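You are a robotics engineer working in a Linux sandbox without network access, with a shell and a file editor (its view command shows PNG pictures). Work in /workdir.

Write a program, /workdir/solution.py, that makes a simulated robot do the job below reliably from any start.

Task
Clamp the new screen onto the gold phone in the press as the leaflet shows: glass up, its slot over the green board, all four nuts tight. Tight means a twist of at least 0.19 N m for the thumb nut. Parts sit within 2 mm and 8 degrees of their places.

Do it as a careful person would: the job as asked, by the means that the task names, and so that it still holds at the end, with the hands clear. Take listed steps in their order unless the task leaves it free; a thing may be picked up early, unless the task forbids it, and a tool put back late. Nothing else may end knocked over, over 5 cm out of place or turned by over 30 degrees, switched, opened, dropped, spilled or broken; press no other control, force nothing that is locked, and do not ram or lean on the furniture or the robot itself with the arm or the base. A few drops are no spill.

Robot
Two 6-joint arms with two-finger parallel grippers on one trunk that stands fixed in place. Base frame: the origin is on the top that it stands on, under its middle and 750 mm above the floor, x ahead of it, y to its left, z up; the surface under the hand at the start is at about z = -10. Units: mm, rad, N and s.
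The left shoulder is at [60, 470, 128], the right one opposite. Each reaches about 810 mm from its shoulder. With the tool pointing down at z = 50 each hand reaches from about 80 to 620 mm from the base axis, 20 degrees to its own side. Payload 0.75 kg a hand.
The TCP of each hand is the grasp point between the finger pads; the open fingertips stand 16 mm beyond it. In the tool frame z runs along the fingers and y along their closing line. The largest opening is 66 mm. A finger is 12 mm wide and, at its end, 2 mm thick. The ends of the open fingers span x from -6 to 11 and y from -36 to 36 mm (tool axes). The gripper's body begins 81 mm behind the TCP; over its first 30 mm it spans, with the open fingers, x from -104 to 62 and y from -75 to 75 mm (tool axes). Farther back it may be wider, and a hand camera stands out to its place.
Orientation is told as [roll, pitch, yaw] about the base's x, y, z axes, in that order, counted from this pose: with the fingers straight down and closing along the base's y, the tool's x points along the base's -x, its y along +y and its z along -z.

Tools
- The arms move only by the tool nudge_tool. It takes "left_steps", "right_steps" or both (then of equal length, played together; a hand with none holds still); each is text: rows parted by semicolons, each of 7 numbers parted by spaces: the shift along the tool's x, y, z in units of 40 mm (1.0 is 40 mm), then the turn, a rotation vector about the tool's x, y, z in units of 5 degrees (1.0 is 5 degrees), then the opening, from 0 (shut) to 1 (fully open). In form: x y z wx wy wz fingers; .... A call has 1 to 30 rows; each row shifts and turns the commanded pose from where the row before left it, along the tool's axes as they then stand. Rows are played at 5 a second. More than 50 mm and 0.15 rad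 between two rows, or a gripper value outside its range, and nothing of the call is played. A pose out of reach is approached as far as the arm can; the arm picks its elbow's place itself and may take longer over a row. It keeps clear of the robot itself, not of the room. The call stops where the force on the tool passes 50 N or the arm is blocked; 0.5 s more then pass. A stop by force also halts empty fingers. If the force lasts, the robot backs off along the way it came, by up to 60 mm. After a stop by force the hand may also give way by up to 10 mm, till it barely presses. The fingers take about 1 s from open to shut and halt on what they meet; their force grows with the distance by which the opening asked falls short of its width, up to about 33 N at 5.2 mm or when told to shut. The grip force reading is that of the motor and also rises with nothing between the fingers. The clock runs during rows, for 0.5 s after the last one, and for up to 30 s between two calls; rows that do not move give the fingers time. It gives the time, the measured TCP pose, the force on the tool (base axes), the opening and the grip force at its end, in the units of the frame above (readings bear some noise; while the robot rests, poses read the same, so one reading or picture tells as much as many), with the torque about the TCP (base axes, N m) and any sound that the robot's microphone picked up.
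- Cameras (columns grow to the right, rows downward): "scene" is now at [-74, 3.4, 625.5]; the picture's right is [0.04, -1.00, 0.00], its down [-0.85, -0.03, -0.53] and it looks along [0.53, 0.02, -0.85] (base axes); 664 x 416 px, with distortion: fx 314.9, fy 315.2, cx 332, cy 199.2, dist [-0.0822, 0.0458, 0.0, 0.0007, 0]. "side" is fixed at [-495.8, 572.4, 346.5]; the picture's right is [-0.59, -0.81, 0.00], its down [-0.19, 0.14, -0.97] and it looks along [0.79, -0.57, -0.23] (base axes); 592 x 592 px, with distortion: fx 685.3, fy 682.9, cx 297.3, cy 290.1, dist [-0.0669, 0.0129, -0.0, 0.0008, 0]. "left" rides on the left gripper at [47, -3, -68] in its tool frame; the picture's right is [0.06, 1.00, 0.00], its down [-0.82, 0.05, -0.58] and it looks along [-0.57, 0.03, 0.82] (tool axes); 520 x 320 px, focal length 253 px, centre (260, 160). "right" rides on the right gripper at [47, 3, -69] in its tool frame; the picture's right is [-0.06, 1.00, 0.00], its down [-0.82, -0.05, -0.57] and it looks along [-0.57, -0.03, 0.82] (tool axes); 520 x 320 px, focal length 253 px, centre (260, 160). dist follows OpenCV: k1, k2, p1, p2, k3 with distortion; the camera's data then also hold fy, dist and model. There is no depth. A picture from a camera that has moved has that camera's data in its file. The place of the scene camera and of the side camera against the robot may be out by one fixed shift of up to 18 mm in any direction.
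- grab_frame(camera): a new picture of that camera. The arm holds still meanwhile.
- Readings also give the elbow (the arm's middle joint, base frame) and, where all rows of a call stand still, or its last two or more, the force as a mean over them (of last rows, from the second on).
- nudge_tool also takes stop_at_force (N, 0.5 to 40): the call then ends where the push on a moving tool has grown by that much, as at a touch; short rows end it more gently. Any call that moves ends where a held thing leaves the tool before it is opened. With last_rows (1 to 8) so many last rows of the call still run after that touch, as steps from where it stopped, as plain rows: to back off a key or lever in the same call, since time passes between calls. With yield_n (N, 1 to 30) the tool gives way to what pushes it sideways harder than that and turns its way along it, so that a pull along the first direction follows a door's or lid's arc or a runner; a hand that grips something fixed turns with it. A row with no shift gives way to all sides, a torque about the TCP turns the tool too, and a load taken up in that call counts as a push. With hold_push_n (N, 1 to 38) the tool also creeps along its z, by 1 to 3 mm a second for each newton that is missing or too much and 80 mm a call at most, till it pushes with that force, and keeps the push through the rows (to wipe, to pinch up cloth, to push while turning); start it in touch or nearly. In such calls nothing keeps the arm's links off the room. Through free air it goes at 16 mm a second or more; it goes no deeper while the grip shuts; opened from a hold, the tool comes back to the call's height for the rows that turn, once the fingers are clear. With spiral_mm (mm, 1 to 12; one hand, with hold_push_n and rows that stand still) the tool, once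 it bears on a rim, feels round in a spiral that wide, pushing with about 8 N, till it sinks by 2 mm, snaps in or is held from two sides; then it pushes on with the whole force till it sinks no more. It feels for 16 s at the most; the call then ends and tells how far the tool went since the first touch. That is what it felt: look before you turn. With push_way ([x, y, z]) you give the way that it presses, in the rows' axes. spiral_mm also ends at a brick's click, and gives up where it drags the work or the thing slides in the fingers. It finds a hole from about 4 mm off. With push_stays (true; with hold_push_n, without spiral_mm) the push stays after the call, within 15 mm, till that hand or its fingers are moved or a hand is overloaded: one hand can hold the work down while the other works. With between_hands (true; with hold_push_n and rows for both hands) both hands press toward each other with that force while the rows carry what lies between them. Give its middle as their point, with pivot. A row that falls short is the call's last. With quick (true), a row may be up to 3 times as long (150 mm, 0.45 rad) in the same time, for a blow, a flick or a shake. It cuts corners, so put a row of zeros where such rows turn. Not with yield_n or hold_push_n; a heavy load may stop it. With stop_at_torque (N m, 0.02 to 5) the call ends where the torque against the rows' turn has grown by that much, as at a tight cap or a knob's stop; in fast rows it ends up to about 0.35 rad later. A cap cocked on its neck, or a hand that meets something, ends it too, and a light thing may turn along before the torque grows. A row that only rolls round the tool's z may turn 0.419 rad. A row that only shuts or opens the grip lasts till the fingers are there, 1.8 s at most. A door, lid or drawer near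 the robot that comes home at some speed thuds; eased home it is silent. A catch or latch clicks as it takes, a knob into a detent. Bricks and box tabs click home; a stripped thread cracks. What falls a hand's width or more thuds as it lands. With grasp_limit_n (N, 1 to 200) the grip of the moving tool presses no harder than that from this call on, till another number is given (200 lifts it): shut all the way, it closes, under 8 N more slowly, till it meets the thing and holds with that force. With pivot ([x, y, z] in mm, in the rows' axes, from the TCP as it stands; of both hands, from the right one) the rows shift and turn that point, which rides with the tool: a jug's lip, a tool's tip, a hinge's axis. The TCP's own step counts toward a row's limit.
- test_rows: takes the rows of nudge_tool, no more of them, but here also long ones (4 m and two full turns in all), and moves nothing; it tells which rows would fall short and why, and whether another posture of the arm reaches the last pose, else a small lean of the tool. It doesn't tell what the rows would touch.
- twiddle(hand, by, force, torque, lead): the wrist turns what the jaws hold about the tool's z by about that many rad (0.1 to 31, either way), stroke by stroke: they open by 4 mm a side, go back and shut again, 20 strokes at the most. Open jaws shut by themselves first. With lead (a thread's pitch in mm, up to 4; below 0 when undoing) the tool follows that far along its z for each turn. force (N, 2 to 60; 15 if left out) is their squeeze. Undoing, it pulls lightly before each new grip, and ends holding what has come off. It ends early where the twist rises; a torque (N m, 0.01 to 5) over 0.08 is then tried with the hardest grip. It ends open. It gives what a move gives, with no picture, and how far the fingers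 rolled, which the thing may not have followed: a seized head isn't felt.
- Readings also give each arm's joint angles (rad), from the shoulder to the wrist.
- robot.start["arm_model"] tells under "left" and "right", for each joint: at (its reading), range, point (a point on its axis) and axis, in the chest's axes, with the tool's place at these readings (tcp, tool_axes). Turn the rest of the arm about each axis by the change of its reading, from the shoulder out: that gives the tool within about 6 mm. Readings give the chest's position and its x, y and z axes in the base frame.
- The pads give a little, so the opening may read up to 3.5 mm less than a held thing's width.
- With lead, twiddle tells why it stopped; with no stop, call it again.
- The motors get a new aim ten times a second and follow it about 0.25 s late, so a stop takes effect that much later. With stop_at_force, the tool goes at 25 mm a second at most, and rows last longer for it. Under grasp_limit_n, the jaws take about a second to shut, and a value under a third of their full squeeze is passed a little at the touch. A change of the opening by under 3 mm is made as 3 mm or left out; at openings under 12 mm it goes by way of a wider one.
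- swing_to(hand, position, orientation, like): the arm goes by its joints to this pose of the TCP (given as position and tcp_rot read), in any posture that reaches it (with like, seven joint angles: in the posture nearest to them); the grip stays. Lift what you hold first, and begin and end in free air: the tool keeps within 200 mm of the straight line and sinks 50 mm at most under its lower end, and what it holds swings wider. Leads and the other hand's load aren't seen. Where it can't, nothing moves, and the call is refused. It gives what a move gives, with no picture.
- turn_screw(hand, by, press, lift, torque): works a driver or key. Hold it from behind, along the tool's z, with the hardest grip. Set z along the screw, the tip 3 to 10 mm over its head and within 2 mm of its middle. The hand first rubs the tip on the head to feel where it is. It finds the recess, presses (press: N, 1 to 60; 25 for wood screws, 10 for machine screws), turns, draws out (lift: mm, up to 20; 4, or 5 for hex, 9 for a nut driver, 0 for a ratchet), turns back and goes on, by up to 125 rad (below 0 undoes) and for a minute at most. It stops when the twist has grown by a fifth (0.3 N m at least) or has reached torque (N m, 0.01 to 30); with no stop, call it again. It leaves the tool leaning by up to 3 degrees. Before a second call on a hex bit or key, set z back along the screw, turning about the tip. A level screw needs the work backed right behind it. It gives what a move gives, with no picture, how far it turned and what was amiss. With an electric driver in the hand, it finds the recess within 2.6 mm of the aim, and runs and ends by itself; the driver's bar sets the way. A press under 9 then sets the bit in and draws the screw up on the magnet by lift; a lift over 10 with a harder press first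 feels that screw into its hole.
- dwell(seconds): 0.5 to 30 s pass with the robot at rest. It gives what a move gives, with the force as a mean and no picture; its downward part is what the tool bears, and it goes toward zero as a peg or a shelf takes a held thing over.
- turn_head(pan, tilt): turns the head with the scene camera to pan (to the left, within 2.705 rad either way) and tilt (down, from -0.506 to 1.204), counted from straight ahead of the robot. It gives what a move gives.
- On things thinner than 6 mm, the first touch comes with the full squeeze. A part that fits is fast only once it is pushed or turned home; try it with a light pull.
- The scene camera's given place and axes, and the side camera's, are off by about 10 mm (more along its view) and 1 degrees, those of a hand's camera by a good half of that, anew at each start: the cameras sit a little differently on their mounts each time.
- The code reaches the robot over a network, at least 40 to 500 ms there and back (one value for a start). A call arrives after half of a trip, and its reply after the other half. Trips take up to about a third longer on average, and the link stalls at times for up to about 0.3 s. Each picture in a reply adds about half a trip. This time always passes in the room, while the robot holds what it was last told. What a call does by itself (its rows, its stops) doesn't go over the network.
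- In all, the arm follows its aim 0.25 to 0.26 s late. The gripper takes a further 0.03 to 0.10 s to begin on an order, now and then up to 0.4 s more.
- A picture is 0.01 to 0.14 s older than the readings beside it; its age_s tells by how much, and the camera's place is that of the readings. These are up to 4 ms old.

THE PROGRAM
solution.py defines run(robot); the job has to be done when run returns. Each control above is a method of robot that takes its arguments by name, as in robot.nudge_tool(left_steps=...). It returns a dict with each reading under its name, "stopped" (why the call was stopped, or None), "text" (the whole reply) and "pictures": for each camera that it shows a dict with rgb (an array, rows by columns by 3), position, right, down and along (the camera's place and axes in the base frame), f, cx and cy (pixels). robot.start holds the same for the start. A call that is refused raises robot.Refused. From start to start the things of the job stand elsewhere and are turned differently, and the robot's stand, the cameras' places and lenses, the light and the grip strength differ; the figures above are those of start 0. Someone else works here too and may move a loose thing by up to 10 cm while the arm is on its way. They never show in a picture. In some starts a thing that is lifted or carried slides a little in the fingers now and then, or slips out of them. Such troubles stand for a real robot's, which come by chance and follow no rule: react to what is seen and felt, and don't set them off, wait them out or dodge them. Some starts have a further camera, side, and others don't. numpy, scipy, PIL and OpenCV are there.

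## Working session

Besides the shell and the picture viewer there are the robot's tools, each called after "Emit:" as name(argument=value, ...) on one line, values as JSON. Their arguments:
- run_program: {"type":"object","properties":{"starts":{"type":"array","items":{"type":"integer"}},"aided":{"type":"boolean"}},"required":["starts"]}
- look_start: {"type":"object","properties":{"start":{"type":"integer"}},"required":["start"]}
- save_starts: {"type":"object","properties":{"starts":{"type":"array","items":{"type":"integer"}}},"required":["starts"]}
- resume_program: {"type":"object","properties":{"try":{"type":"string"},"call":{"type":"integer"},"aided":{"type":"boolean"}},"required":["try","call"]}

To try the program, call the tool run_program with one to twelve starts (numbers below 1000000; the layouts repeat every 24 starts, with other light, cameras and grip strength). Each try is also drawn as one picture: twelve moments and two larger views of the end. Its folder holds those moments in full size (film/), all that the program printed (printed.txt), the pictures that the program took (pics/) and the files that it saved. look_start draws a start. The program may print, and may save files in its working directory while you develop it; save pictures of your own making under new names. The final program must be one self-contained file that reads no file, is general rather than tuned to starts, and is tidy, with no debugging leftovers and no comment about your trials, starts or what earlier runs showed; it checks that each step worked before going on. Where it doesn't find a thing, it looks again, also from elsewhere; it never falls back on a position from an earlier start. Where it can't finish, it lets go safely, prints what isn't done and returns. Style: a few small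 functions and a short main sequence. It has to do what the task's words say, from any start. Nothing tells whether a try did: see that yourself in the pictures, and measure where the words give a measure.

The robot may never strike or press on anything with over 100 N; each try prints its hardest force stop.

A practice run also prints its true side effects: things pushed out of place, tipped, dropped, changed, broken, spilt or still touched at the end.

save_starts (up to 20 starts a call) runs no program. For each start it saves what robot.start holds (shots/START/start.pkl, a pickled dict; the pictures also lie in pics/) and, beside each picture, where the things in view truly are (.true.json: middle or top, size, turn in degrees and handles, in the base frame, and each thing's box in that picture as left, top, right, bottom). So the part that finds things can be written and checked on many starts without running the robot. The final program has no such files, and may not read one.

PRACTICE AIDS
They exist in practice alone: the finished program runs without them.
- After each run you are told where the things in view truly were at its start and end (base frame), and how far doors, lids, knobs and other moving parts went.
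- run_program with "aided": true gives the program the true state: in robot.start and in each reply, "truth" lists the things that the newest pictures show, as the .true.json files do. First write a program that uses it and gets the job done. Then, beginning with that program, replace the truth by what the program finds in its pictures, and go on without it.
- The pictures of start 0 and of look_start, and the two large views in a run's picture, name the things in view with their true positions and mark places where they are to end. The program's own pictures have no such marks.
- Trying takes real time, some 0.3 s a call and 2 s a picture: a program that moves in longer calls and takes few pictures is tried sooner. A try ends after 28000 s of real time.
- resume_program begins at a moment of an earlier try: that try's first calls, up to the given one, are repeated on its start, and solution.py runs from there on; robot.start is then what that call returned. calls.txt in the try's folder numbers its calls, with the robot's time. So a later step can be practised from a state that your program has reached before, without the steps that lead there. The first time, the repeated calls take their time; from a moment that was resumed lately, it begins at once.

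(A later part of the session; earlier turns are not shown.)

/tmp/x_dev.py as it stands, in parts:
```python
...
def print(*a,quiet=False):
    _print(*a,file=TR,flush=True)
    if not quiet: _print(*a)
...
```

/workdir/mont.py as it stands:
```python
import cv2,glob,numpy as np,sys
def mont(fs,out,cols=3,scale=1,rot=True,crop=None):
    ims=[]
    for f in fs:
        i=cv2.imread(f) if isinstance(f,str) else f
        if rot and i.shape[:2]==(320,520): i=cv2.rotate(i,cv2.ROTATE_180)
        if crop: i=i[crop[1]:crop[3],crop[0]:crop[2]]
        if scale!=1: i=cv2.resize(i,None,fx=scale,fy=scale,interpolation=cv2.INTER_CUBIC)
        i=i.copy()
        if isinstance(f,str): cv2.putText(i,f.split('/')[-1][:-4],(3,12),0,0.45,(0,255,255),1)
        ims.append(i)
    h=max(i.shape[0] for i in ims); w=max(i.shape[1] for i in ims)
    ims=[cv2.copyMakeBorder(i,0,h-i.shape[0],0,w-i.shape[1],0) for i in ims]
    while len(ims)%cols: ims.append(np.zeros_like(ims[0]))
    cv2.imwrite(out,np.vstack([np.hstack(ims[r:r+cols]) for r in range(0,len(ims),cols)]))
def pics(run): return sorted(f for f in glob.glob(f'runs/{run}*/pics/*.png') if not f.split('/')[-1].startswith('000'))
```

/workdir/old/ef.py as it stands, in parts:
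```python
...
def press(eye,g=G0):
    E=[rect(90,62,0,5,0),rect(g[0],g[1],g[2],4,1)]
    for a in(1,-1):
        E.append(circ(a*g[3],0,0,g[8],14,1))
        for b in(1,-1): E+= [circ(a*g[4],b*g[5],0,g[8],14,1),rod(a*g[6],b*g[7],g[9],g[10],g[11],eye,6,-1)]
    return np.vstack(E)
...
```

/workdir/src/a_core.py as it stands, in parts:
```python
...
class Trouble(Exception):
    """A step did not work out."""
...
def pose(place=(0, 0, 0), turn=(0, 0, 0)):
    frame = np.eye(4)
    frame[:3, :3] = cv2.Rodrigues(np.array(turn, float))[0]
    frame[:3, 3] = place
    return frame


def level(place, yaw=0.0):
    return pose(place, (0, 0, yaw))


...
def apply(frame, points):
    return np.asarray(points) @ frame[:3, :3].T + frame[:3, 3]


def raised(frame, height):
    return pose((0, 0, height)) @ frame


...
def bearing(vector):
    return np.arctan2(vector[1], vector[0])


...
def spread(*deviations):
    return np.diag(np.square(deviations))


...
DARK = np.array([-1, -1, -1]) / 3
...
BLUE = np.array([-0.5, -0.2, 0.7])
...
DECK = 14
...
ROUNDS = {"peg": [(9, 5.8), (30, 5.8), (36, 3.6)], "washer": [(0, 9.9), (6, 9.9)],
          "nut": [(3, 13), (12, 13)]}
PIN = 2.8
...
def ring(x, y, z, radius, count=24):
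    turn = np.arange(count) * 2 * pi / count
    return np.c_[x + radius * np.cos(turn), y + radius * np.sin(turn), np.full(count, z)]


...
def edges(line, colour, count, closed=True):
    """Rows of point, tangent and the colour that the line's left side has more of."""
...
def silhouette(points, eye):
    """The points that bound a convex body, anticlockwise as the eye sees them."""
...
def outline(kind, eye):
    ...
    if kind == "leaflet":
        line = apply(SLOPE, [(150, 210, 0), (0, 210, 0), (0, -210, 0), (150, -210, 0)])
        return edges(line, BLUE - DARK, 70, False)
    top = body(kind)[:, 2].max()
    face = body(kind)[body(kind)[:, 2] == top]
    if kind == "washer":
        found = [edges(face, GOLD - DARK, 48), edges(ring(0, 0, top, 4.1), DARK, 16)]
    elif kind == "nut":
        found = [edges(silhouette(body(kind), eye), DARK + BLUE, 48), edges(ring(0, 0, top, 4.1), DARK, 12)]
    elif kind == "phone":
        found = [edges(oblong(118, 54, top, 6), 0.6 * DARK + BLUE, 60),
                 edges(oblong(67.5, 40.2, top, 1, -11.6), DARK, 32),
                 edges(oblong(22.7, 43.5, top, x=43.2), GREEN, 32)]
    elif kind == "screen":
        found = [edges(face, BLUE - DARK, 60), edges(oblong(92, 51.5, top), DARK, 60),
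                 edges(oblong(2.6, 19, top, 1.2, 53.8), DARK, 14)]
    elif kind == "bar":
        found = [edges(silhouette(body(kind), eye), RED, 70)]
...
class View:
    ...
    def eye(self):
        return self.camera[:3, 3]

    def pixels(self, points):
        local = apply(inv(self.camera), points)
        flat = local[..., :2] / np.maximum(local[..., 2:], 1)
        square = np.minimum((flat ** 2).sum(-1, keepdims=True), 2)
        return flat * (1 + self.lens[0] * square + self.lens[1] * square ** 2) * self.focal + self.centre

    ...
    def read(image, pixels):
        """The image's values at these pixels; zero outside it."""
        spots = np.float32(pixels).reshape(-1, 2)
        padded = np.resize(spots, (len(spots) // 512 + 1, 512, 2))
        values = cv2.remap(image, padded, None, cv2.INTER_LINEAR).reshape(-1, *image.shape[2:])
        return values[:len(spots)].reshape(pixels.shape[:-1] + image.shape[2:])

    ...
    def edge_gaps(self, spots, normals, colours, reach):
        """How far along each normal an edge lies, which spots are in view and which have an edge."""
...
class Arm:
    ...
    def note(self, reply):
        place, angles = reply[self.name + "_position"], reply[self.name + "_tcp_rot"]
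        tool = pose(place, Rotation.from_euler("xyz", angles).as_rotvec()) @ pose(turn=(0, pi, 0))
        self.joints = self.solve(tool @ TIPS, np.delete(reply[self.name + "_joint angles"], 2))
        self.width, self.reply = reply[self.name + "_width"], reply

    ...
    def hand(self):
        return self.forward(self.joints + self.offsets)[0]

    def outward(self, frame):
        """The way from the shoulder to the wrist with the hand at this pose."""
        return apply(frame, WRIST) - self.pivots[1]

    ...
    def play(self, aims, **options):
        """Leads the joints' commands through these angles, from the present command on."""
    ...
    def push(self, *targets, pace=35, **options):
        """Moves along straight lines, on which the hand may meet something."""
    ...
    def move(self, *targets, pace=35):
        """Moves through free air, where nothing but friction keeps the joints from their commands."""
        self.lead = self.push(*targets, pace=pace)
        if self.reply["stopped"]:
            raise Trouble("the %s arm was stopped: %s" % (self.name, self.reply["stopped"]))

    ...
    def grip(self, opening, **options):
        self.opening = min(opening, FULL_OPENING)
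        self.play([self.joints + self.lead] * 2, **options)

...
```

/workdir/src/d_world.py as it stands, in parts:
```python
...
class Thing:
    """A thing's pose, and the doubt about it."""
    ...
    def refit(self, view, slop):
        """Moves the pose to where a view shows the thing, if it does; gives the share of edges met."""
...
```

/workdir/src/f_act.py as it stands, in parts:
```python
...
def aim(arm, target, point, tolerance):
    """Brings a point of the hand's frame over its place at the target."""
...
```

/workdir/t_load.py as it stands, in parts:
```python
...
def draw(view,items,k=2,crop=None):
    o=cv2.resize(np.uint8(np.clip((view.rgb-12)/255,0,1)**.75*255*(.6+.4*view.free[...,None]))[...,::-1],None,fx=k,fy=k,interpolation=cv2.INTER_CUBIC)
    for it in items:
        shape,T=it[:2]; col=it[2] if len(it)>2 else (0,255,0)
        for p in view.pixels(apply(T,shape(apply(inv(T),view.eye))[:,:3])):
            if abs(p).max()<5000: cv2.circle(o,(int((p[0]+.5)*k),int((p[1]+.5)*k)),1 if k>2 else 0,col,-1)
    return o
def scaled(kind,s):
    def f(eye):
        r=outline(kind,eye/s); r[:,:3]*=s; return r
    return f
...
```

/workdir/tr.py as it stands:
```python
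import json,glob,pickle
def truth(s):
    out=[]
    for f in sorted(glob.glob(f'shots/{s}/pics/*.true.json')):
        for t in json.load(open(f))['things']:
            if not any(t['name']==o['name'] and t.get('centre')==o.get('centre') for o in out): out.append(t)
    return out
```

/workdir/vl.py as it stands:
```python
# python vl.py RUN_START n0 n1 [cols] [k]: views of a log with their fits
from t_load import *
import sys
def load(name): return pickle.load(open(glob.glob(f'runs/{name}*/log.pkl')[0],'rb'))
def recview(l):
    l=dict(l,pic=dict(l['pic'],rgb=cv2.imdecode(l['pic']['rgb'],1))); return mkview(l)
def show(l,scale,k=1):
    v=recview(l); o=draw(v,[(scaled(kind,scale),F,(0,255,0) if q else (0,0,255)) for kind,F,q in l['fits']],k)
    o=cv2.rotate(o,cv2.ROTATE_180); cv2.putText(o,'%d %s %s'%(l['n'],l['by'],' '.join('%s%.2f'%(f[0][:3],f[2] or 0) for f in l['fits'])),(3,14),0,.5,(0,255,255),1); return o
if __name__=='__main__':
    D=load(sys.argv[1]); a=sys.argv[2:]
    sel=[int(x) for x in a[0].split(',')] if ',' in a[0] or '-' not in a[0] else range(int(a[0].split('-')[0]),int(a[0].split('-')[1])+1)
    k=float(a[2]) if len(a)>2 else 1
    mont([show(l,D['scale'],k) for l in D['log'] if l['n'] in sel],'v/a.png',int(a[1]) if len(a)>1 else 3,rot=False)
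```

View /workdir/v/a.png

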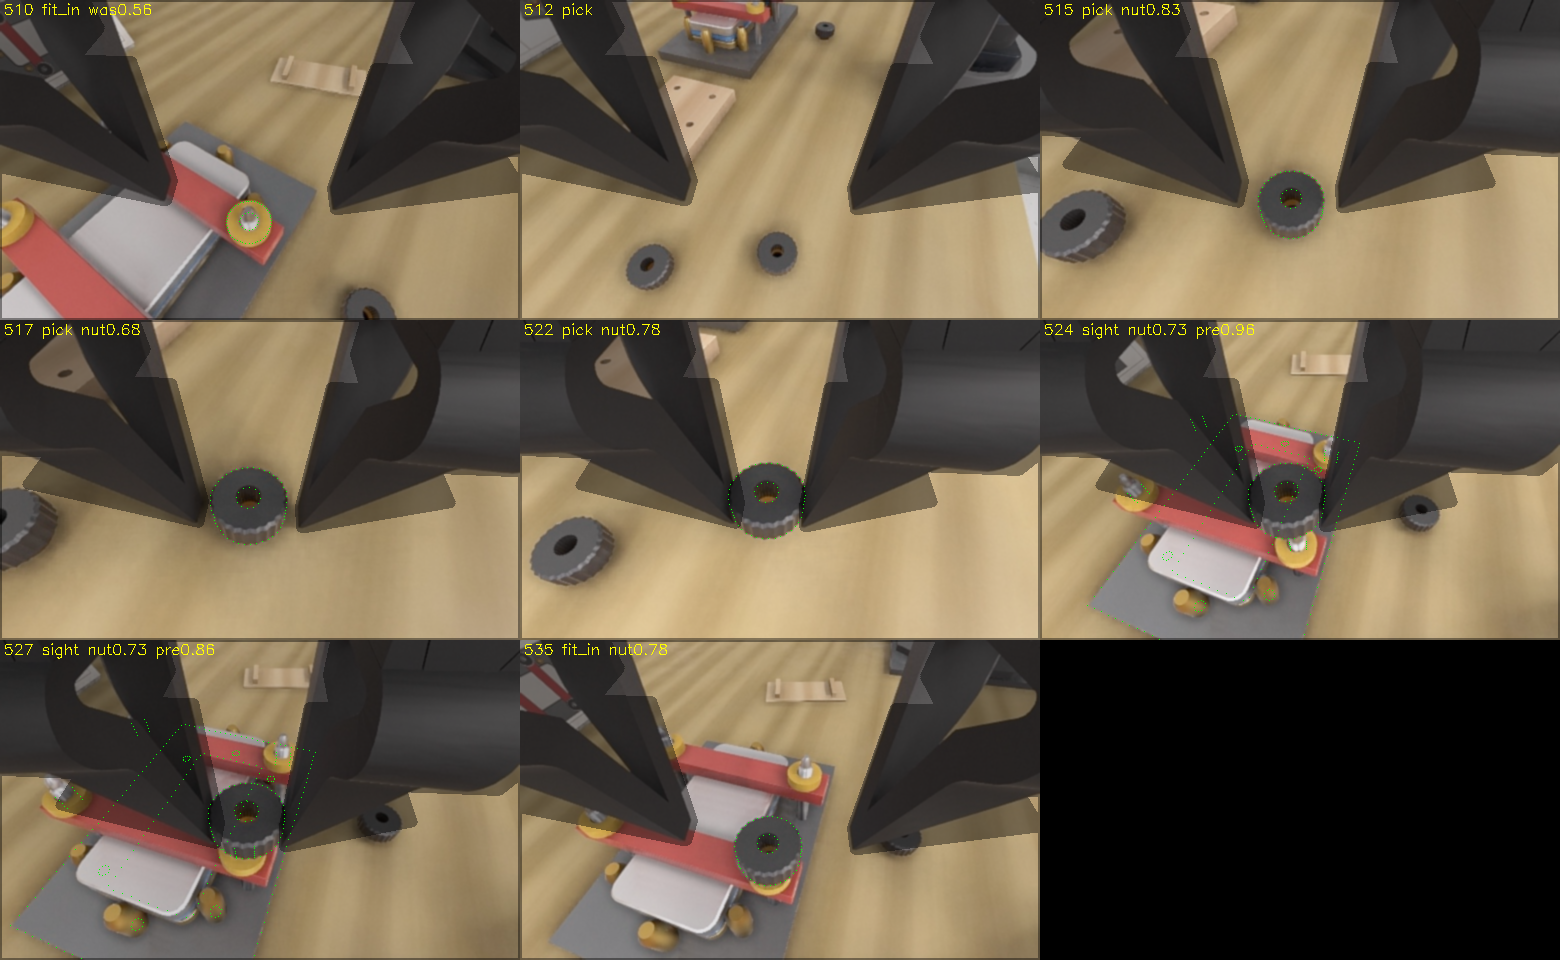

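```bash
cd /workdir && cat t_load.py t19.py; cat > zoom.py <<'E'
# python zoom.py RUN n,n,n cols k half: crops around the fitted thing
from vl import *
D=load(sys.argv[1]); sel=[int(x) for x in sys.argv[2].split(',')]; k=int(sys.argv[4]); h=int(sys.argv[5]); out=[]
for l in D['log']:
    if l['n'] in sel:
        v=recview(l); kind,F,q=l['fits'][0]
        c=v.pixels(apply(F,np.array([[0,0,5.]])))[0]
        for fits in ([],[(scaled(kind,D['scale']),F,(0,255,0))]):
            o=draw(v,fits,k); o=cv2.getRectSubPix(o,(2*h*k,2*h*k),(float(c[0]*k),float(c[1]*k))); out.append(cv2.rotate(o,cv2.ROTATE_180))
mont(out,'v/a.png',int(sys.argv[3]),rot=False)
E
python zoom.py 019 410,413,418,430,517,535 4 4 48
```

```text
import glob
exec(''.join(open(f).read() for f in sorted(glob.glob('/workdir/src/*.py'))))
import pickle,time
from mont import mont
np.set_printoptions(suppress=True,precision=2,linewidth=170)
def draw(view,items,k=2,crop=None):
    o=cv2.resize(np.uint8(np.clip((view.rgb-12)/255,0,1)**.75*255*(.6+.4*view.free[...,None]))[...,::-1],None,fx=k,fy=k,interpolation=cv2.INTER_CUBIC)
    for it in items:
        shape,T=it[:2]; col=it[2] if len(it)>2 else (0,255,0)
        for p in view.pixels(apply(T,shape(apply(inv(T),view.eye))[:,:3])):
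            if abs(p).max()<5000: cv2.circle(o,(int((p[0]+.5)*k),int((p[1]+.5)*k)),1 if k>2 else 0,col,-1)
    return o
def scaled(kind,s):
    def f(eye):
        r=outline(kind,eye/s); r[:,:3]*=s; return r
    return f
import json
def loadpic(f):
    j=json.load(open(f[:-4]+'.json')); j['rgb']=cv2.imread(f)[...,::-1]; return j
def mkview(l):
    v=View(l['pic'],l['hand']@l['mount'])
    hide_fingers(v,l['hand'],l['width'])
    return v
def rect(v,F,w,h,k=3,grid=20):
    X,Y=np.meshgrid(np.arange(-w,w,1/k),np.arange(h,-h,-1/k))
    im=np.uint8(np.clip(v.read(v.rgb,v.pixels(apply(F,np.stack([X,Y,0*X],-1))))-12,0,255))[...,::-1].copy()
    for x in range(-(w//grid)*grid,w,grid):
        for y in range(-(h//grid)*grid,h,grid): cv2.circle(im,(int((x+w)*k),int((h-y)*k)),1+(x==0 and y==0),(255,0,0),-1)
    return im
from t17 import *
ims=[]
for st in(14,17,20,2,7):
    b,D=fake(st)
    for i,l in enumerate(D['log']):
        v=mkview(l); b.update(v)
        for t in b.seen:
            if not hasattr(t,'src'): t.src=i
    L=b.loose()
    for t in sorted(b.seen,key=lambda t:t.kind):
        if (t in L and (t.kind in('plate','toppled peg') or t.quality<.85)) or (t not in L and t.quality>.66 and not any(t.overlaps(o) for o in L)):
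            v=mkview(D['log'][t.src]); k=1 if t.kind in SLABS else 3
            o=draw(v,[(t.shape,t.frame)],k); c=(v.pixels(t.points().mean(0))*k).astype(int)
            o=cv2.copyMakeBorder(o,80,80,80,80,0)[c[1]:c[1]+160,c[0]:c[0]+160].copy()
            cv2.putText(o,'%d %s %.2f %s'%(st,t.kind[:4],t.quality,'*'*(t in L)),(2,12),0,.45,(255,255,255),1)
            cv2.putText(o,'%d,%d,%d'%(*t.frame[:2,3],t.frame[2,3]-b.table),(2,155),0,.45,(255,255,255),1); ims.append(o)
mont(ims,'v/a.png',10,rot=False)
```

View /workdir/v/a.png

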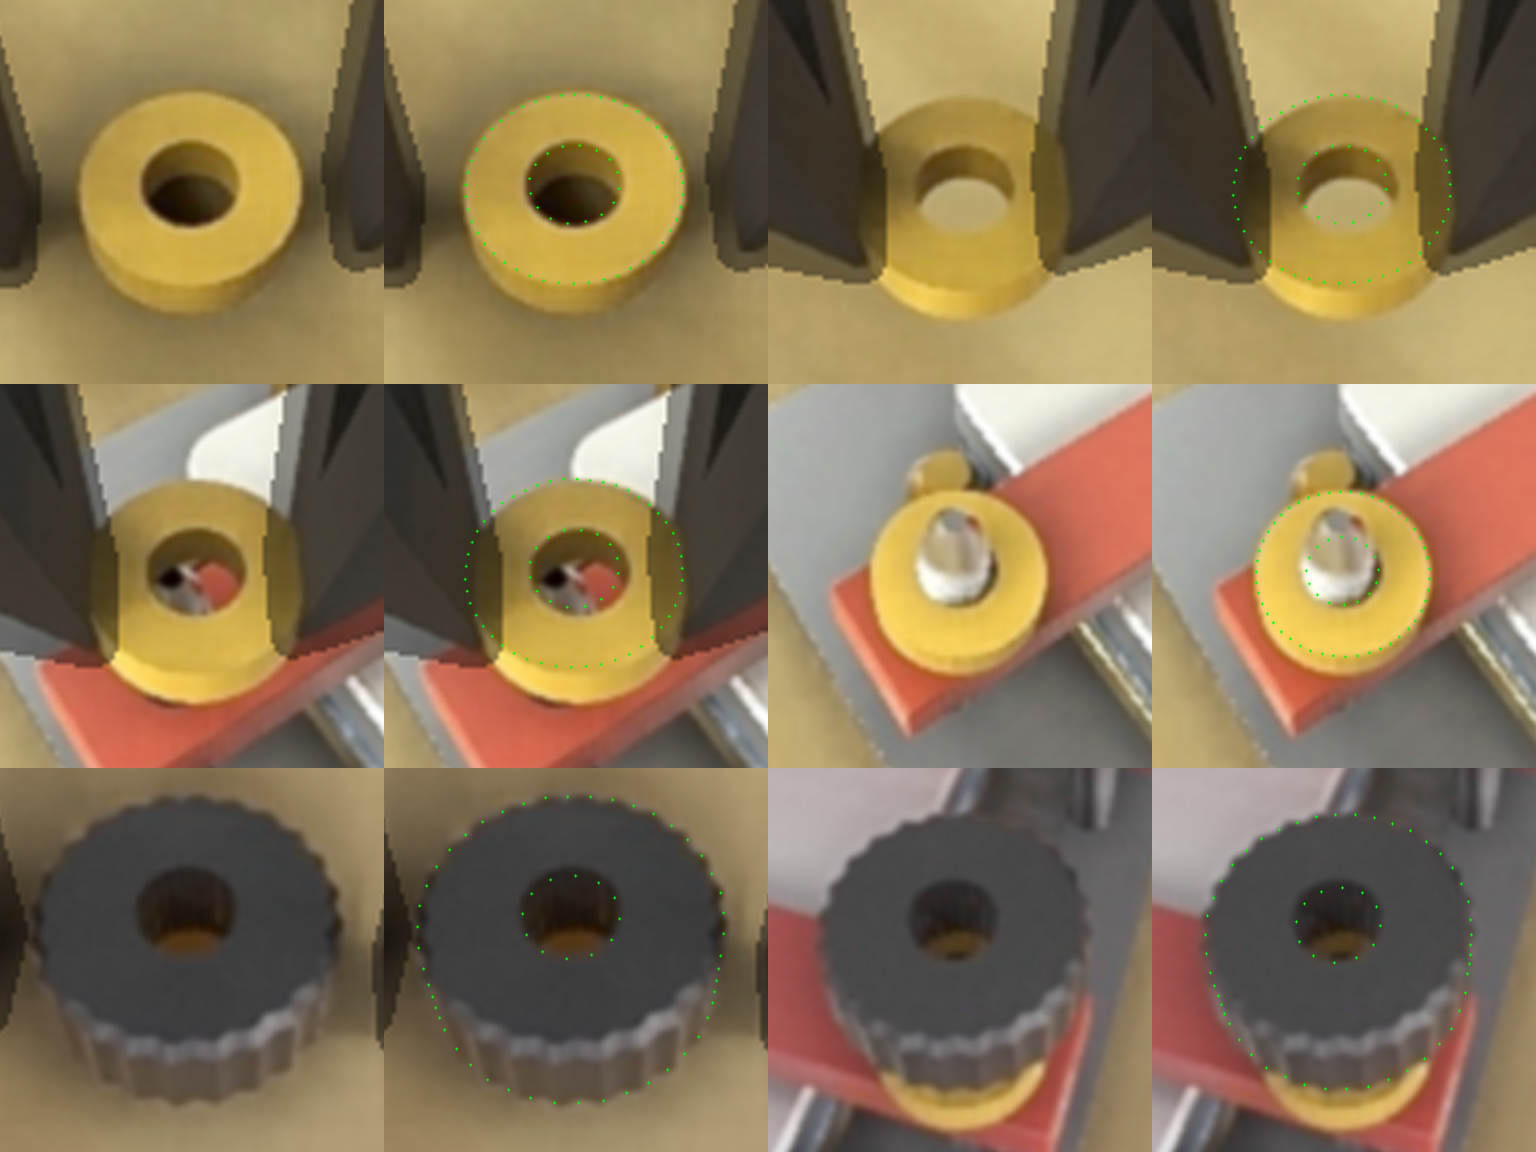

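```bash
cd /workdir && cat > t23.py <<'E'
from vl import *
from scipy.optimize import minimize
D=load('019'); s=D['scale']
V={l['n']:l for l in D['log']}
def shape(p):
    r,z0,z1,rh=p
    def f(eye):
        e=eye/s
        b=np.vstack([ring(0,0,z0,r),ring(0,0,z1,r)])
        rows=np.vstack([edges(silhouette(b,e),DARK+BLUE,48),edges(ring(0,0,z1,rh),DARK,16)])
        rows[:,:3]*=s; return rows
    return f
def gaps_of(v,sh,F,reach):
    rows=sh(apply(inv(F),v.eye)); sp=v.pixels(apply(F,rows[:,:3])); al=v.pixels(apply(F,rows[:,:3]+.1*rows[:,3:6]))-sp
    n=al[:,::-1]*(-1,1)/norm(al,axis=1,keepdims=True)
    g,seen,found=v.edge_gaps(sp,n,rows[:,6:],reach); return np.where(found,g,0)*seen
table=D['states'][0]['rest']['table']
for ns in ([512,515,517],):
    vs=[recview(V[n]) for n in ns]; F0=V[515]['fits'][0][1]
    def res(x,reach):
        return np.concatenate([gaps_of(v,shape(x[:4]),level((F0[0,3]+x[4+2*i],F0[1,3]+x[5+2*i],table+1)),reach) for i,v in enumerate(vs)])
    x=np.r_[12.7,4,14,4.2,np.zeros(6)]
    for reach in (4,3,2,2):
        x=least_squares(res,x,args=(reach,),loss='cauchy',f_scale=.5,diff_step=None,x_scale=1,jac=lambda x,r:np.array([(res(x+d*.15,r)-res(x-d*.15,r))/.3 for d in np.eye(len(x))]).T).x
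    print(x,np.abs(res(x,2)).mean())
for n in (522,524,527,535):
    v=recview(V[n]); F0=V[n]['fits'][0][1]
    def res(x,reach): return gaps_of(v,shape((R,x[0],14,x[1])),F0@pose(x[2:5]),reach)
    R=12.7; x=np.r_[4,4.2,0,0,0]
    for reach in (4,3,2,2):
        x=least_squares(res,x,args=(reach,),loss='cauchy',f_scale=.5,jac=lambda x,r:np.array([(res(x+d*.15,r)-res(x-d*.15,r))/.3 for d in np.eye(len(x))]).T).x
    print(n,x,(inv(V[n]['hand'])@F0@pose(x[2:5]))[:3,3],(F0@pose(x[2:5]))[2,3]-table)
E
python t23.py; python - <<'E'
import sys; sys.path.insert(0,'/workdir')
from tr import truth
for t in truth(17): print(t if isinstance(t,str) else {k:t[k] for k in t if k in('name','size')})
E
```

```text
[12.87  3.6  13.81  4.25 -0.3   0.08  0.02  0.01  0.15 -0.18] 0.4444178457949364
522 [ 2.61 -4.32  2.01  3.77 -2.98] [-5.84  3.61 -0.6 ] 26.31494527248782
524 [ 5.52  0.57 -0.14  0.4  -3.84] [-3.61  0.7  -1.16] 93.34621219386828
527 [ 1.01  7.11 -0.2   5.33 -2.24] [-8.62  1.95  0.95] 76.49363233162242
535 [ 4.67  4.71 -1.06  3.31 -1.19] [-10.     0.4  -17.66] 69.59360867472921
{'name': 'press base', 'size': [190.0, 131.0, 76.0]}
{'name': 'brass peg', 'size': [13.0, 13.0, 38.0]}
{'name': 'brass peg', 'size': [13.0, 13.0, 38.0]}
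{'name': 'brass peg', 'size': [13.0, 13.0, 38.0]}
{'name': 'brass peg', 'size': [13.0, 13.0, 38.0]}
{'name': 'brass peg', 'size': [13.0, 13.0, 38.0]}
{'name': 'brass peg', 'size': [13.0, 13.0, 38.0]}
{'name': 'gold phone', 'size': [131.0, 62.0, 8.0]}
{'name': 'new screen', 'size': [131.0, 62.0, 3.0]}
{'name': 'blue rubber pad', 'size': [130.0, 61.0, 6.0]}
{'name': 'pressure plate', 'size': [130.0, 61.0, 11.0]}
{'name': 'red clamp bar', 'size': [19.0, 129.0, 11.0]}
{'name': 'red clamp bar', 'size': [19.0, 129.0, 11.0]}
{'name': 'yellow washer', 'size': [21.0, 21.0, 6.0]}
{'name': 'yellow washer', 'size': [21.0, 21.0, 6.0]}
{'name': 'yellow washer', 'size': [21.0, 21.0, 6.0]}
```

```bash
cd /workdir && python - <<'E'
p='src/a_core.py'; s=open(p).read()
s=s.replace('"nut": [(3, 13), (12, 13)]','"nut": [(4, 12.9), (14, 12.9)]')
s=s.replace("edges(ring(0, 0, top, 4.1), DARK, 12)]\n    elif kind == \"phone\"","edges(ring(0, 0, top, 4.25), DARK, 12)]\n    elif kind == \"phone\"")
open(p,'w').write(s)
E
cat > x_tw.py <<'E'

def tw(b):
    seat=b.fitted[-1][1]; arm=b.active
    nut=Thing('nut',b.scale,b.press.frame@seat@pose((0,0,2)))
    nut.doubt=spread(1,1,5,.003,.003,.06)
    def look():
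        V('nut',nut.refit(arm.look(),5)); print('nut',apply(inv(b.press.frame),nut.frame[:3,3])/b.scale-(0,0,DECK),'in hand',apply(inv(arm.hand),nut.frame[:3,3]))
    look()
    for k in range(3):
        t=lambda:level(nut.frame[:3,3]+(0,0,3),bearing(arm.outward(nut.frame)))
        arm.opening=26*b.scale+10
        arm.move(raised(t(),30)); arm.move(raised(t(),14)); look(); aim(arm,t(),(0,0,0),.8); arm.push(raised(arm.hand,t()[2,3]-arm.hand[2,3])); look()
        aim(arm,t(),(0,0,0),1)
        j0=arm.joints
        r=b.robot.twiddle(hand=arm.name,by=15,force=15,torque=.25,lead=1.25); arm.note(r); arm.lead=np.zeros(6)
        print(r['text'][:900] if k==0 else r['text'][:300]); print(arm.joints-j0,arm.hand[2,3]-b.table)
        arm.opening=arm.width; nut.doubt=spread(1,1,5,.003,.003,.06); look()
    raise KeyboardInterrupt
E
./dev "stop=17,resume=('/workdir/runs/019_start17/log.pkl',535),fix='tw(b)'" x_tw.py
```

```text
1234 solution.py
```

Emit:
resume_program(try="019_start17", call=535, aided=true)

```text
start 17: the program did not end by itself; ended at 1192 s after 44 calls; force stops 0; side effects: press nut0 is still touched; picture: runs/020_start17/film.png
truly, at the start (base frame, mm): press base middle [283.0, -45.0, 30.0], turned -92.0 degrees; brass peg middle [339.0, 108.0, 11.0], turned -125.0 degrees; brass peg middle [177.0, -16.0, 11.0], turned -6.0 degrees; brass peg middle [386.0, -13.0, 11.0], turned -120.0 degrees; brass peg middle [84.0, 130.0, 11.0], turned -56.0 degrees; brass peg middle [468.0, 16.0, 11.0], turned -67.0 degrees; brass peg middle [115.0, -45.0, 11.0], turned -115.0 degrees; gold phone middle [129.0, -214.0, -3.0], turned -60.0 degrees; new screen middle [275.0, -284.0, 4.0], turned 15.0 degrees; blue rubber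 pad middle [247.0, -419.0, -4.0], turned 96.0 degrees; pressure plate middle [433.0, -466.0, -2.0], turned -107.0 degrees; red clamp bar middle [452.0, -187.0, -2.0], turned -178.0 degrees; red clamp bar middle [385.0, -304.0, -2.0], turned -170.0 degrees; yellow washer middle [424.0, -63.0, -4.0], turned -21.0 degrees; yellow washer middle [71.0, 138.0, -4.0], turned -25.0 degrees; yellow washer middle [132.0, 154.0, -4.0], turned 63.0 degrees
truly, at the end (base frame, mm): press base middle [283.0, -45.0, 30.0], turned -92.0 degrees; brass peg middle [285.0, 28.0, 16.0], turned -106.0 degrees; brass peg middle [323.0, 6.0, 16.0], turned 22.0 degrees; brass peg middle [243.0, -96.0, 16.0], turned -46.0 degrees; brass peg middle [319.0, -99.0, 16.0], turned -85.0 degrees; brass peg middle [280.0, -117.0, 16.0], turned -17.0 degrees; brass peg middle [246.0, 9.0, 16.0], turned -177.0 degrees; gold phone middle [283.0, -45.0, 15.0], turned -92.0 degrees; new screen middle [282.0, -44.0, 20.0], turned -92.0 degrees; blue rubber pad middle [283.0, -44.0, 24.0], turned 88.0 degrees; pressure plate middle [281.0, -43.0, 33.0], turned -92.0 degrees; red clamp bar middle [282.0, -78.0, 43.0], turned 88.0 degrees; red clamp bar middle [283.0, -12.0, 43.0], turned 88.0 degrees; yellow washer middle [232.0, -11.0, 52.0], turned -10.0 degrees; yellow washer middle [332.0, -79.0, 52.0], turned -54.0 degrees; yellow washer middle [334.0, -14.0, 52.0], turned 80.0 degrees
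nut [30.3 47.5 52.3] in hand [ -7.1   0.5 -17.3]
nut [30.4 47.6 52.1] in hand [  4.    0.1 -14.8]
nut [30.6 47.5 52.1] in hand [-2.3 -0.4 -5.4]
clock: 1084.1
left_position: [226.6, -13.9, 63.6]
left_tcp_rot: [-0.01, -0.019, 1.979]
left_wrist_force: [1.6, -5.5, 3.5]
left_mean force: [0.22, -3.11, 2.83]
left_wrist_torque: [0.14, -0.08, 0.02]
left_width: 65.9
left_grasp_force: 0.0
left_joint angles: [1.243, 0.628, 0.0, 1.185, -0.009, 1.346, -3.061]
left_elbow: [131.9, 257.0, 336.1]
right_position: [288.0, -443.6, 192.8]
right_tcp_rot: [-0.049, 0.037, -0.028]
right_wrist_force: [4.7, 2.1, 1.4]
right_mean force: [4.55, 1.9, 0.87]
right_wrist_torque: [-0.01, -0.07, -0.08]
right_width: 65.6
right_grasp_force: 0.0
right_joint angles: [0.152, -0.391, 0.0, 2.082, -0.042, 1.496, 0.183]
right_elbow: [1.1, -479.1, 428.0]
chest position: [0.0, -0.0, 128.0]
chest axes: [[1.0, 0.0, 0.0], [0.0, 1.0, 0.0], [0.0, 0.0, 1.0]]
head pan, tilt: [0.002, 1.0]
fingers rolled: 2.653
strokes: 5
[ 0.   0.  -0.  -0.  -0.  -3.1] 55.2582232330112
nut [30.2 49.1 51.8] in hand [ 1.2 -7.2 14.1]
nut [30.8 48.  51.7] in hand [  3.5   1.1 -13.1]
nut [30.7 47.6 51.8] in hand [ 1.   0.6 -1.3]
   !! stopped 562 twiddle the arm has no room for the strokes
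clock: 1136.3
left_position: [233.2, -9.8, 78.6]
left_tcp_rot: [-0.002, 0.004, 2.0]
left_wrist_force: [-1.6, 4.9, 0.6]
left_wrist_torque: [-0.03, 0.0, 0.07]
left_width: 25.9
left_grasp_force: 14.0
left_joint angles: [1.225, 0.59, 0.0, 1.201, -0.003, 1.346, -3.058]
left_elbow: [132.9, 265.8, 344.0]
r
[ 0.  -0.   0.  -0.  -0.  -3.1] 70.24788935711884
nut [30.3 49.2 50.9] in hand [ 0.2  0.9 -1.8]
nut [30.8 47.6 51.4] in hand [ 3.5  1.  -9.4]
nut [30.6 47.9 51.4] in hand [ 1.  -1.1 -2.4]
   !! stopped 578 twiddle the arm has no room for the strokes
clock: 1191.3
left_position: [234.2, -12.0, 76.8]
left_tcp_rot: [0.003, 0.009, 2.005]
left_wrist_force: [-1.3, 6.4, -1.3]
left_wrist_torque: [-0.24, 0.2, 0.0]
left_width: 25.9
left_grasp_force: 13.3
left_joint angles: [1.222, 0.597, 0.0, 1.196, 0.003, 1.34, -3.058]
left_elbow: [133.9, 265.0, 342.8]

[ 0.   0.  -0.  -0.  -0.  -3.1] 68.42927296397274
nut [30.7 49.2 50.5] in hand [ 2.7  0.8 -0.4]
end: fitted 17 call 579 t 475 clock None
```

```bash
cd /workdir && python - <<'E'
import pickle,numpy as np
L=pickle.load(open('runs/020_start17/log.pkl','rb'))
for n,k,a,o in L['calls']:
    if k=='twiddle':
        print(n,a,{x:y for x,y in o.items() if not x.startswith(('right','chest','text','head'))}); print(o['text'][850:]); 
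E
cat runs/020_start17/trace.txt | grep -v '^[a-z]*_\|^chest\|^head' | cut -c1-140 | head -30; python vl.py 020 536-580 3 1
```

```text
548 {'hand': 'left', 'by': 15, 'force': 15, 'torque': 0.25, 'lead': 1.25} {'stopped': None, 'clock': 1084.1, 'left_position': [226.6, -13.9, 63.6], 'left_tcp_rot': [-0.01, -0.019, 1.979], 'left_wrist_force': [1.6, -5.5, 3.5], 'left_mean force': [0.22, -3.11, 2.83], 'left_wrist_torque': [0.14, -0.08, 0.02], 'left_width': 65.9, 'left_grasp_force': 0.0, 'left_joint angles': [1.243, 0.628, 0.0, 1.185, -0.009, 1.346, -3.061], 'left_elbow': [131.9, 257.0, 336.1], 'fingers rolled': 2.653, 'strokes': 5}

562 {'hand': 'left', 'by': 15, 'force': 15, 'torque': 0.25, 'lead': 1.25} {'stopped': 'the arm has no room for the strokes', 'clock': 1136.3, 'left_position': [233.2, -9.8, 78.6], 'left_tcp_rot': [-0.002, 0.004, 2.0], 'left_wrist_force': [-1.6, 4.9, 0.6], 'left_wrist_torque': [-0.03, 0.0, 0.07], 'left_width': 25.9, 'left_grasp_force': 14.0, 'left_joint angles': [1.225, 0.59, 0.0, 1.201, -0.003, 1.346, -3.058], 'left_elbow': [132.9, 265.8, 344.0], 'fingers rolled': 2.67, 'strokes': 5}

578 {'hand': 'left', 'by': 15, 'force': 15, 'torque': 0.25, 'lead': 1.25} {'stopped': 'the arm has no room for the strokes', 'clock': 1191.3, 'left_position': [234.2, -12.0, 76.8], 'left_tcp_rot': [0.003, 0.009, 2.005], 'left_wrist_force': [-1.3, 6.4, -1.3], 'left_wrist_torque': [-0.24, 0.2, 0.0], 'left_width': 25.9, 'left_grasp_force': 13.3, 'left_joint angles': [1.222, 0.597, 0.0, 1.196, 0.003, 1.34, -3.058], 'left_elbow': [133.9, 265.0, 342.8], 'fingers rolled': 2.67, 'strokes': 5}

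      536 refit nut 0.78 [ 0.5 -0.8  1.5  0.1  0.  -1.7] z70.0
      536 nut 0.7833333333333333
nut [30.3 47.5 52.3] in hand [ -7.1   0.5 -17.3]
      537 move z103.0 [-0.1 -0.2 -0.3 -0.2 -0.  -0.1] F [-0.9  3.2  0.4]
      538 move z87.0 [-1.2  3.5 -2.3  0.3  0.1 -0. ] F [ 0.  -0.4  3.6]
      539 refit nut 0.77 [-0.1  0.2 -0.3  0.1  0.  -0.4] z69.8
      539 nut 0.7666666666666667
nut [30.4 47.6 52.1] in hand [  4.    0.1 -14.8]
      541 trim [-1.4  3.6] -> [-0.2  1.6]
      543 trim [-0.2  1.6] -> [0.2 0.3]
      544 tw z72.8 [ 1.  -2.1  2.7 -0.5 -0.2  0.1] F [-0.6 -0.9  3.4]
      545 refit nut 0.75 [ 0.1  0.2  0.1  0.1  0.  -0.1] z69.8
      545 nut 0.75
nut [30.6 47.5 52.1] in hand [-2.3 -0.4 -5.4]
      547 trim [ 1.1 -2. ] -> [ 0.8 -0.3]
clock: 1084.1
fingers rolled: 2.653
strokes: 5
[ 0.   0.  -0.  -0.  -0.  -3.1] 55.2582232330112
      549 refit nut 0.73 [-1.7 -0.4 -0.3 -0.1 -0.1 -4.9] z69.6
      549 nut 0.7333333333333333
nut [30.2 49.1 51.8] in hand [ 1.2 -7.2 14.1]
      551 move z102.6 [ 5.1  1.9 -2.4  0.2  0.4 -0.3] F [ 0.6 -4.4 -3.6]
      552 move z86.6 [-0.6  2.9 -4.   0.7  0.2  0.2] F [ 1.  -0.8  3.5]
      553 refit nut 0.72 [ 1.2  0.6 -0.1  0.1  0.1  0.8] z69.5
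      553 nut 0.7166666666666667
nut [30.8 48.  51.7] in hand [  3.5   1.1 -13.1]
      555 trim [-2.3  2.7] -> [0.5 0.7]
      557 trim [0.5 0.7] -> [-0.2  0.2]
      558 tw z72.5 [-0.2  0.1 -1.8  0.  -0.   0. ] F [-0.6  2.4  2.3]
```

View /workdir/v/a.png

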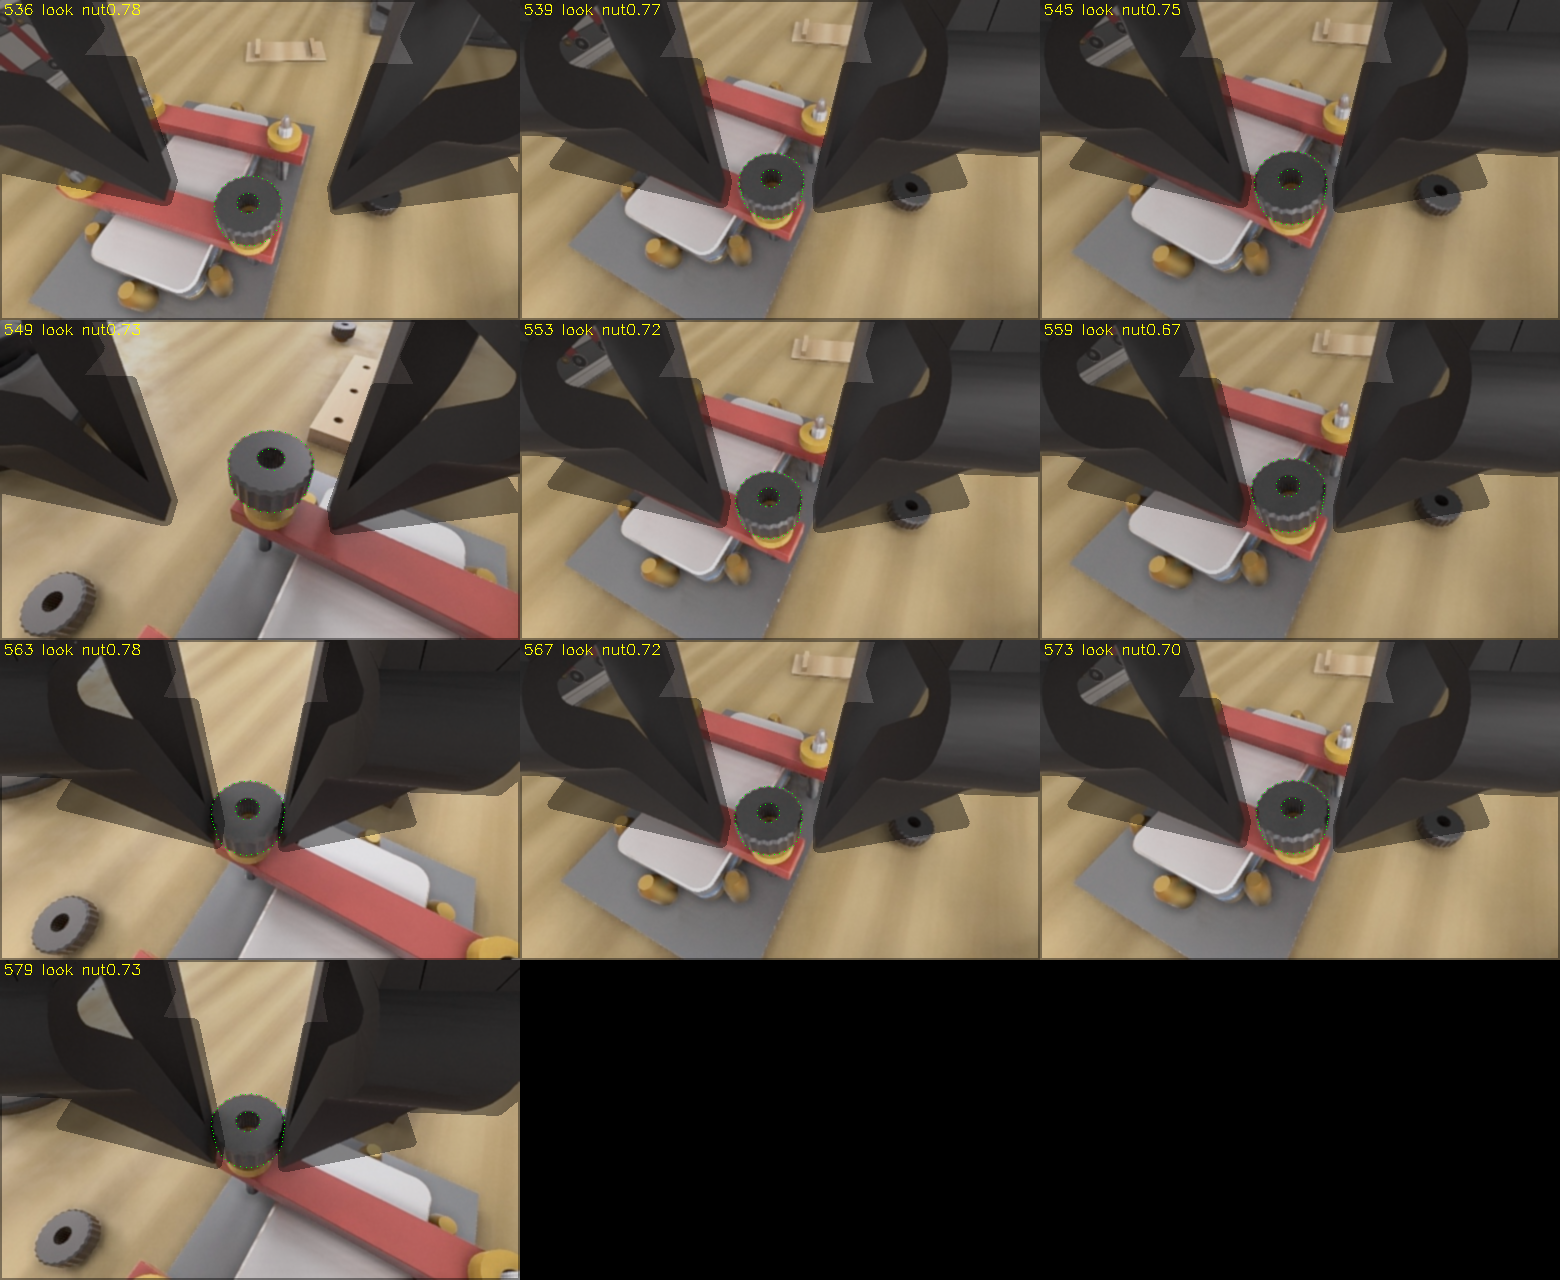

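View /workdir/runs/020_start17/film.png

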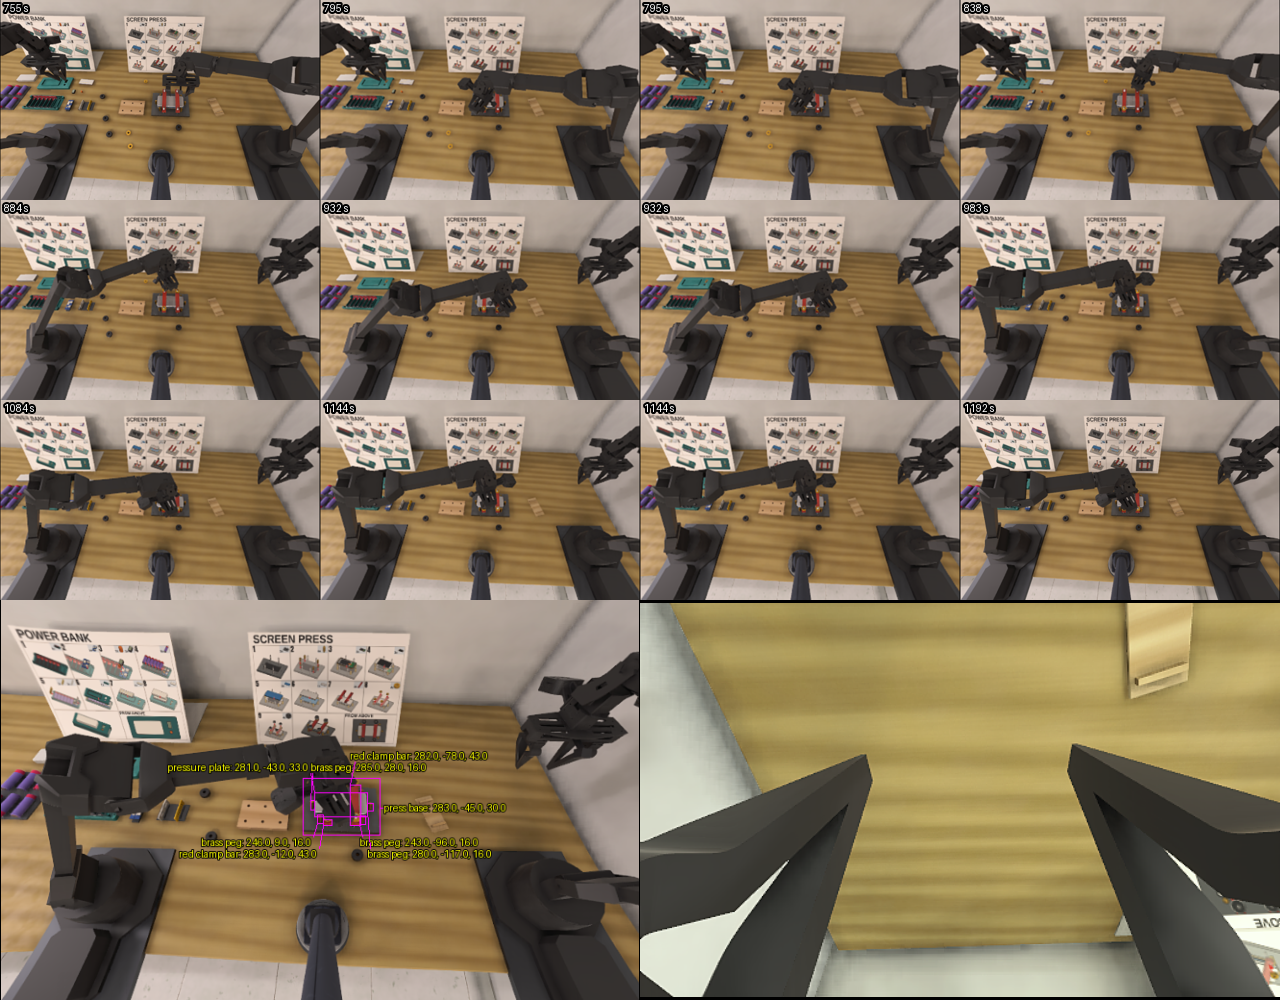

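```bash
cd /workdir && cat > x_tw.py <<'E'

def tw(b):
    seat=b.fitted[-1][1]; arm=b.active; E=np.eye(6)[5]
    nut=Thing('nut',b.scale,b.press.frame@seat@pose((0,0,2)))
    def look():
        nut.doubt=spread(1,1,5,.003,.003,.06)
        V('nut',nut.refit(arm.look(),5)); print('nut',apply(inv(b.press.frame),nut.frame[:3,3])/b.scale-(0,0,DECK),'in hand',apply(inv(arm.hand),nut.frame[:3,3]))
    def rep(tag): print(tag,'roll %.3f lead %.3f'%(arm.joints[5],arm.lead[5]),'T',arm.reply['left_wrist_torque'],'F',arm.reply['left_wrist_force'],arm.width,arm.reply['left_grasp_force'],arm.reply['clock'])
    look()
    t=lambda:level(nut.frame[:3,3]+(0,0,2),bearing(arm.outward(nut.frame))+2.7)
    arm.opening=26*b.scale+10
    arm.move(raised(t(),30)); arm.move(raised(t(),14)); look(); aim(arm,t(),(0,0,0),.8); arm.push(raised(arm.hand,t()[2,3]-arm.hand[2,3])); look()
    aim(arm,t(),(0,0,0),1)
    for k in range(9):
        arm.grip(0,grasp_limit_n=8); rep('grip')
        lead=arm.lead
        arm.play([arm.joints+lead+E*(-2.7-arm.joints[5])],stop_at_torque=.1); rep('turn')
        if arm.reply['stopped']: break
        arm.grip(26*b.scale+9); look()
        arm.play([arm.joints+arm.lead+E*(2.7-arm.joints[5])]); rep('back')
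    arm.grip(26*b.scale+9); look()
    arm.play([arm.joints+arm.lead+E*(1-arm.joints[5])]); rep('back')
    arm.grip(0,grasp_limit_n=200); rep('grip')
    for k in range(20):
        arm.play([arm.joints+arm.lead-E*.05]*2); rep('step')
        if abs(arm.reply['left_wrist_torque'][2])>.45: break
    arm.grip(26*b.scale+9); look(); rep('open')
    arm.move(raised(arm.hand,30))
    raise Trouble('done')
E
./dev "stop=17,resume=('/workdir/runs/019_start17/log.pkl',535),fix='tw(b)'" x_tw.py
```

```text
1245 solution.py
```

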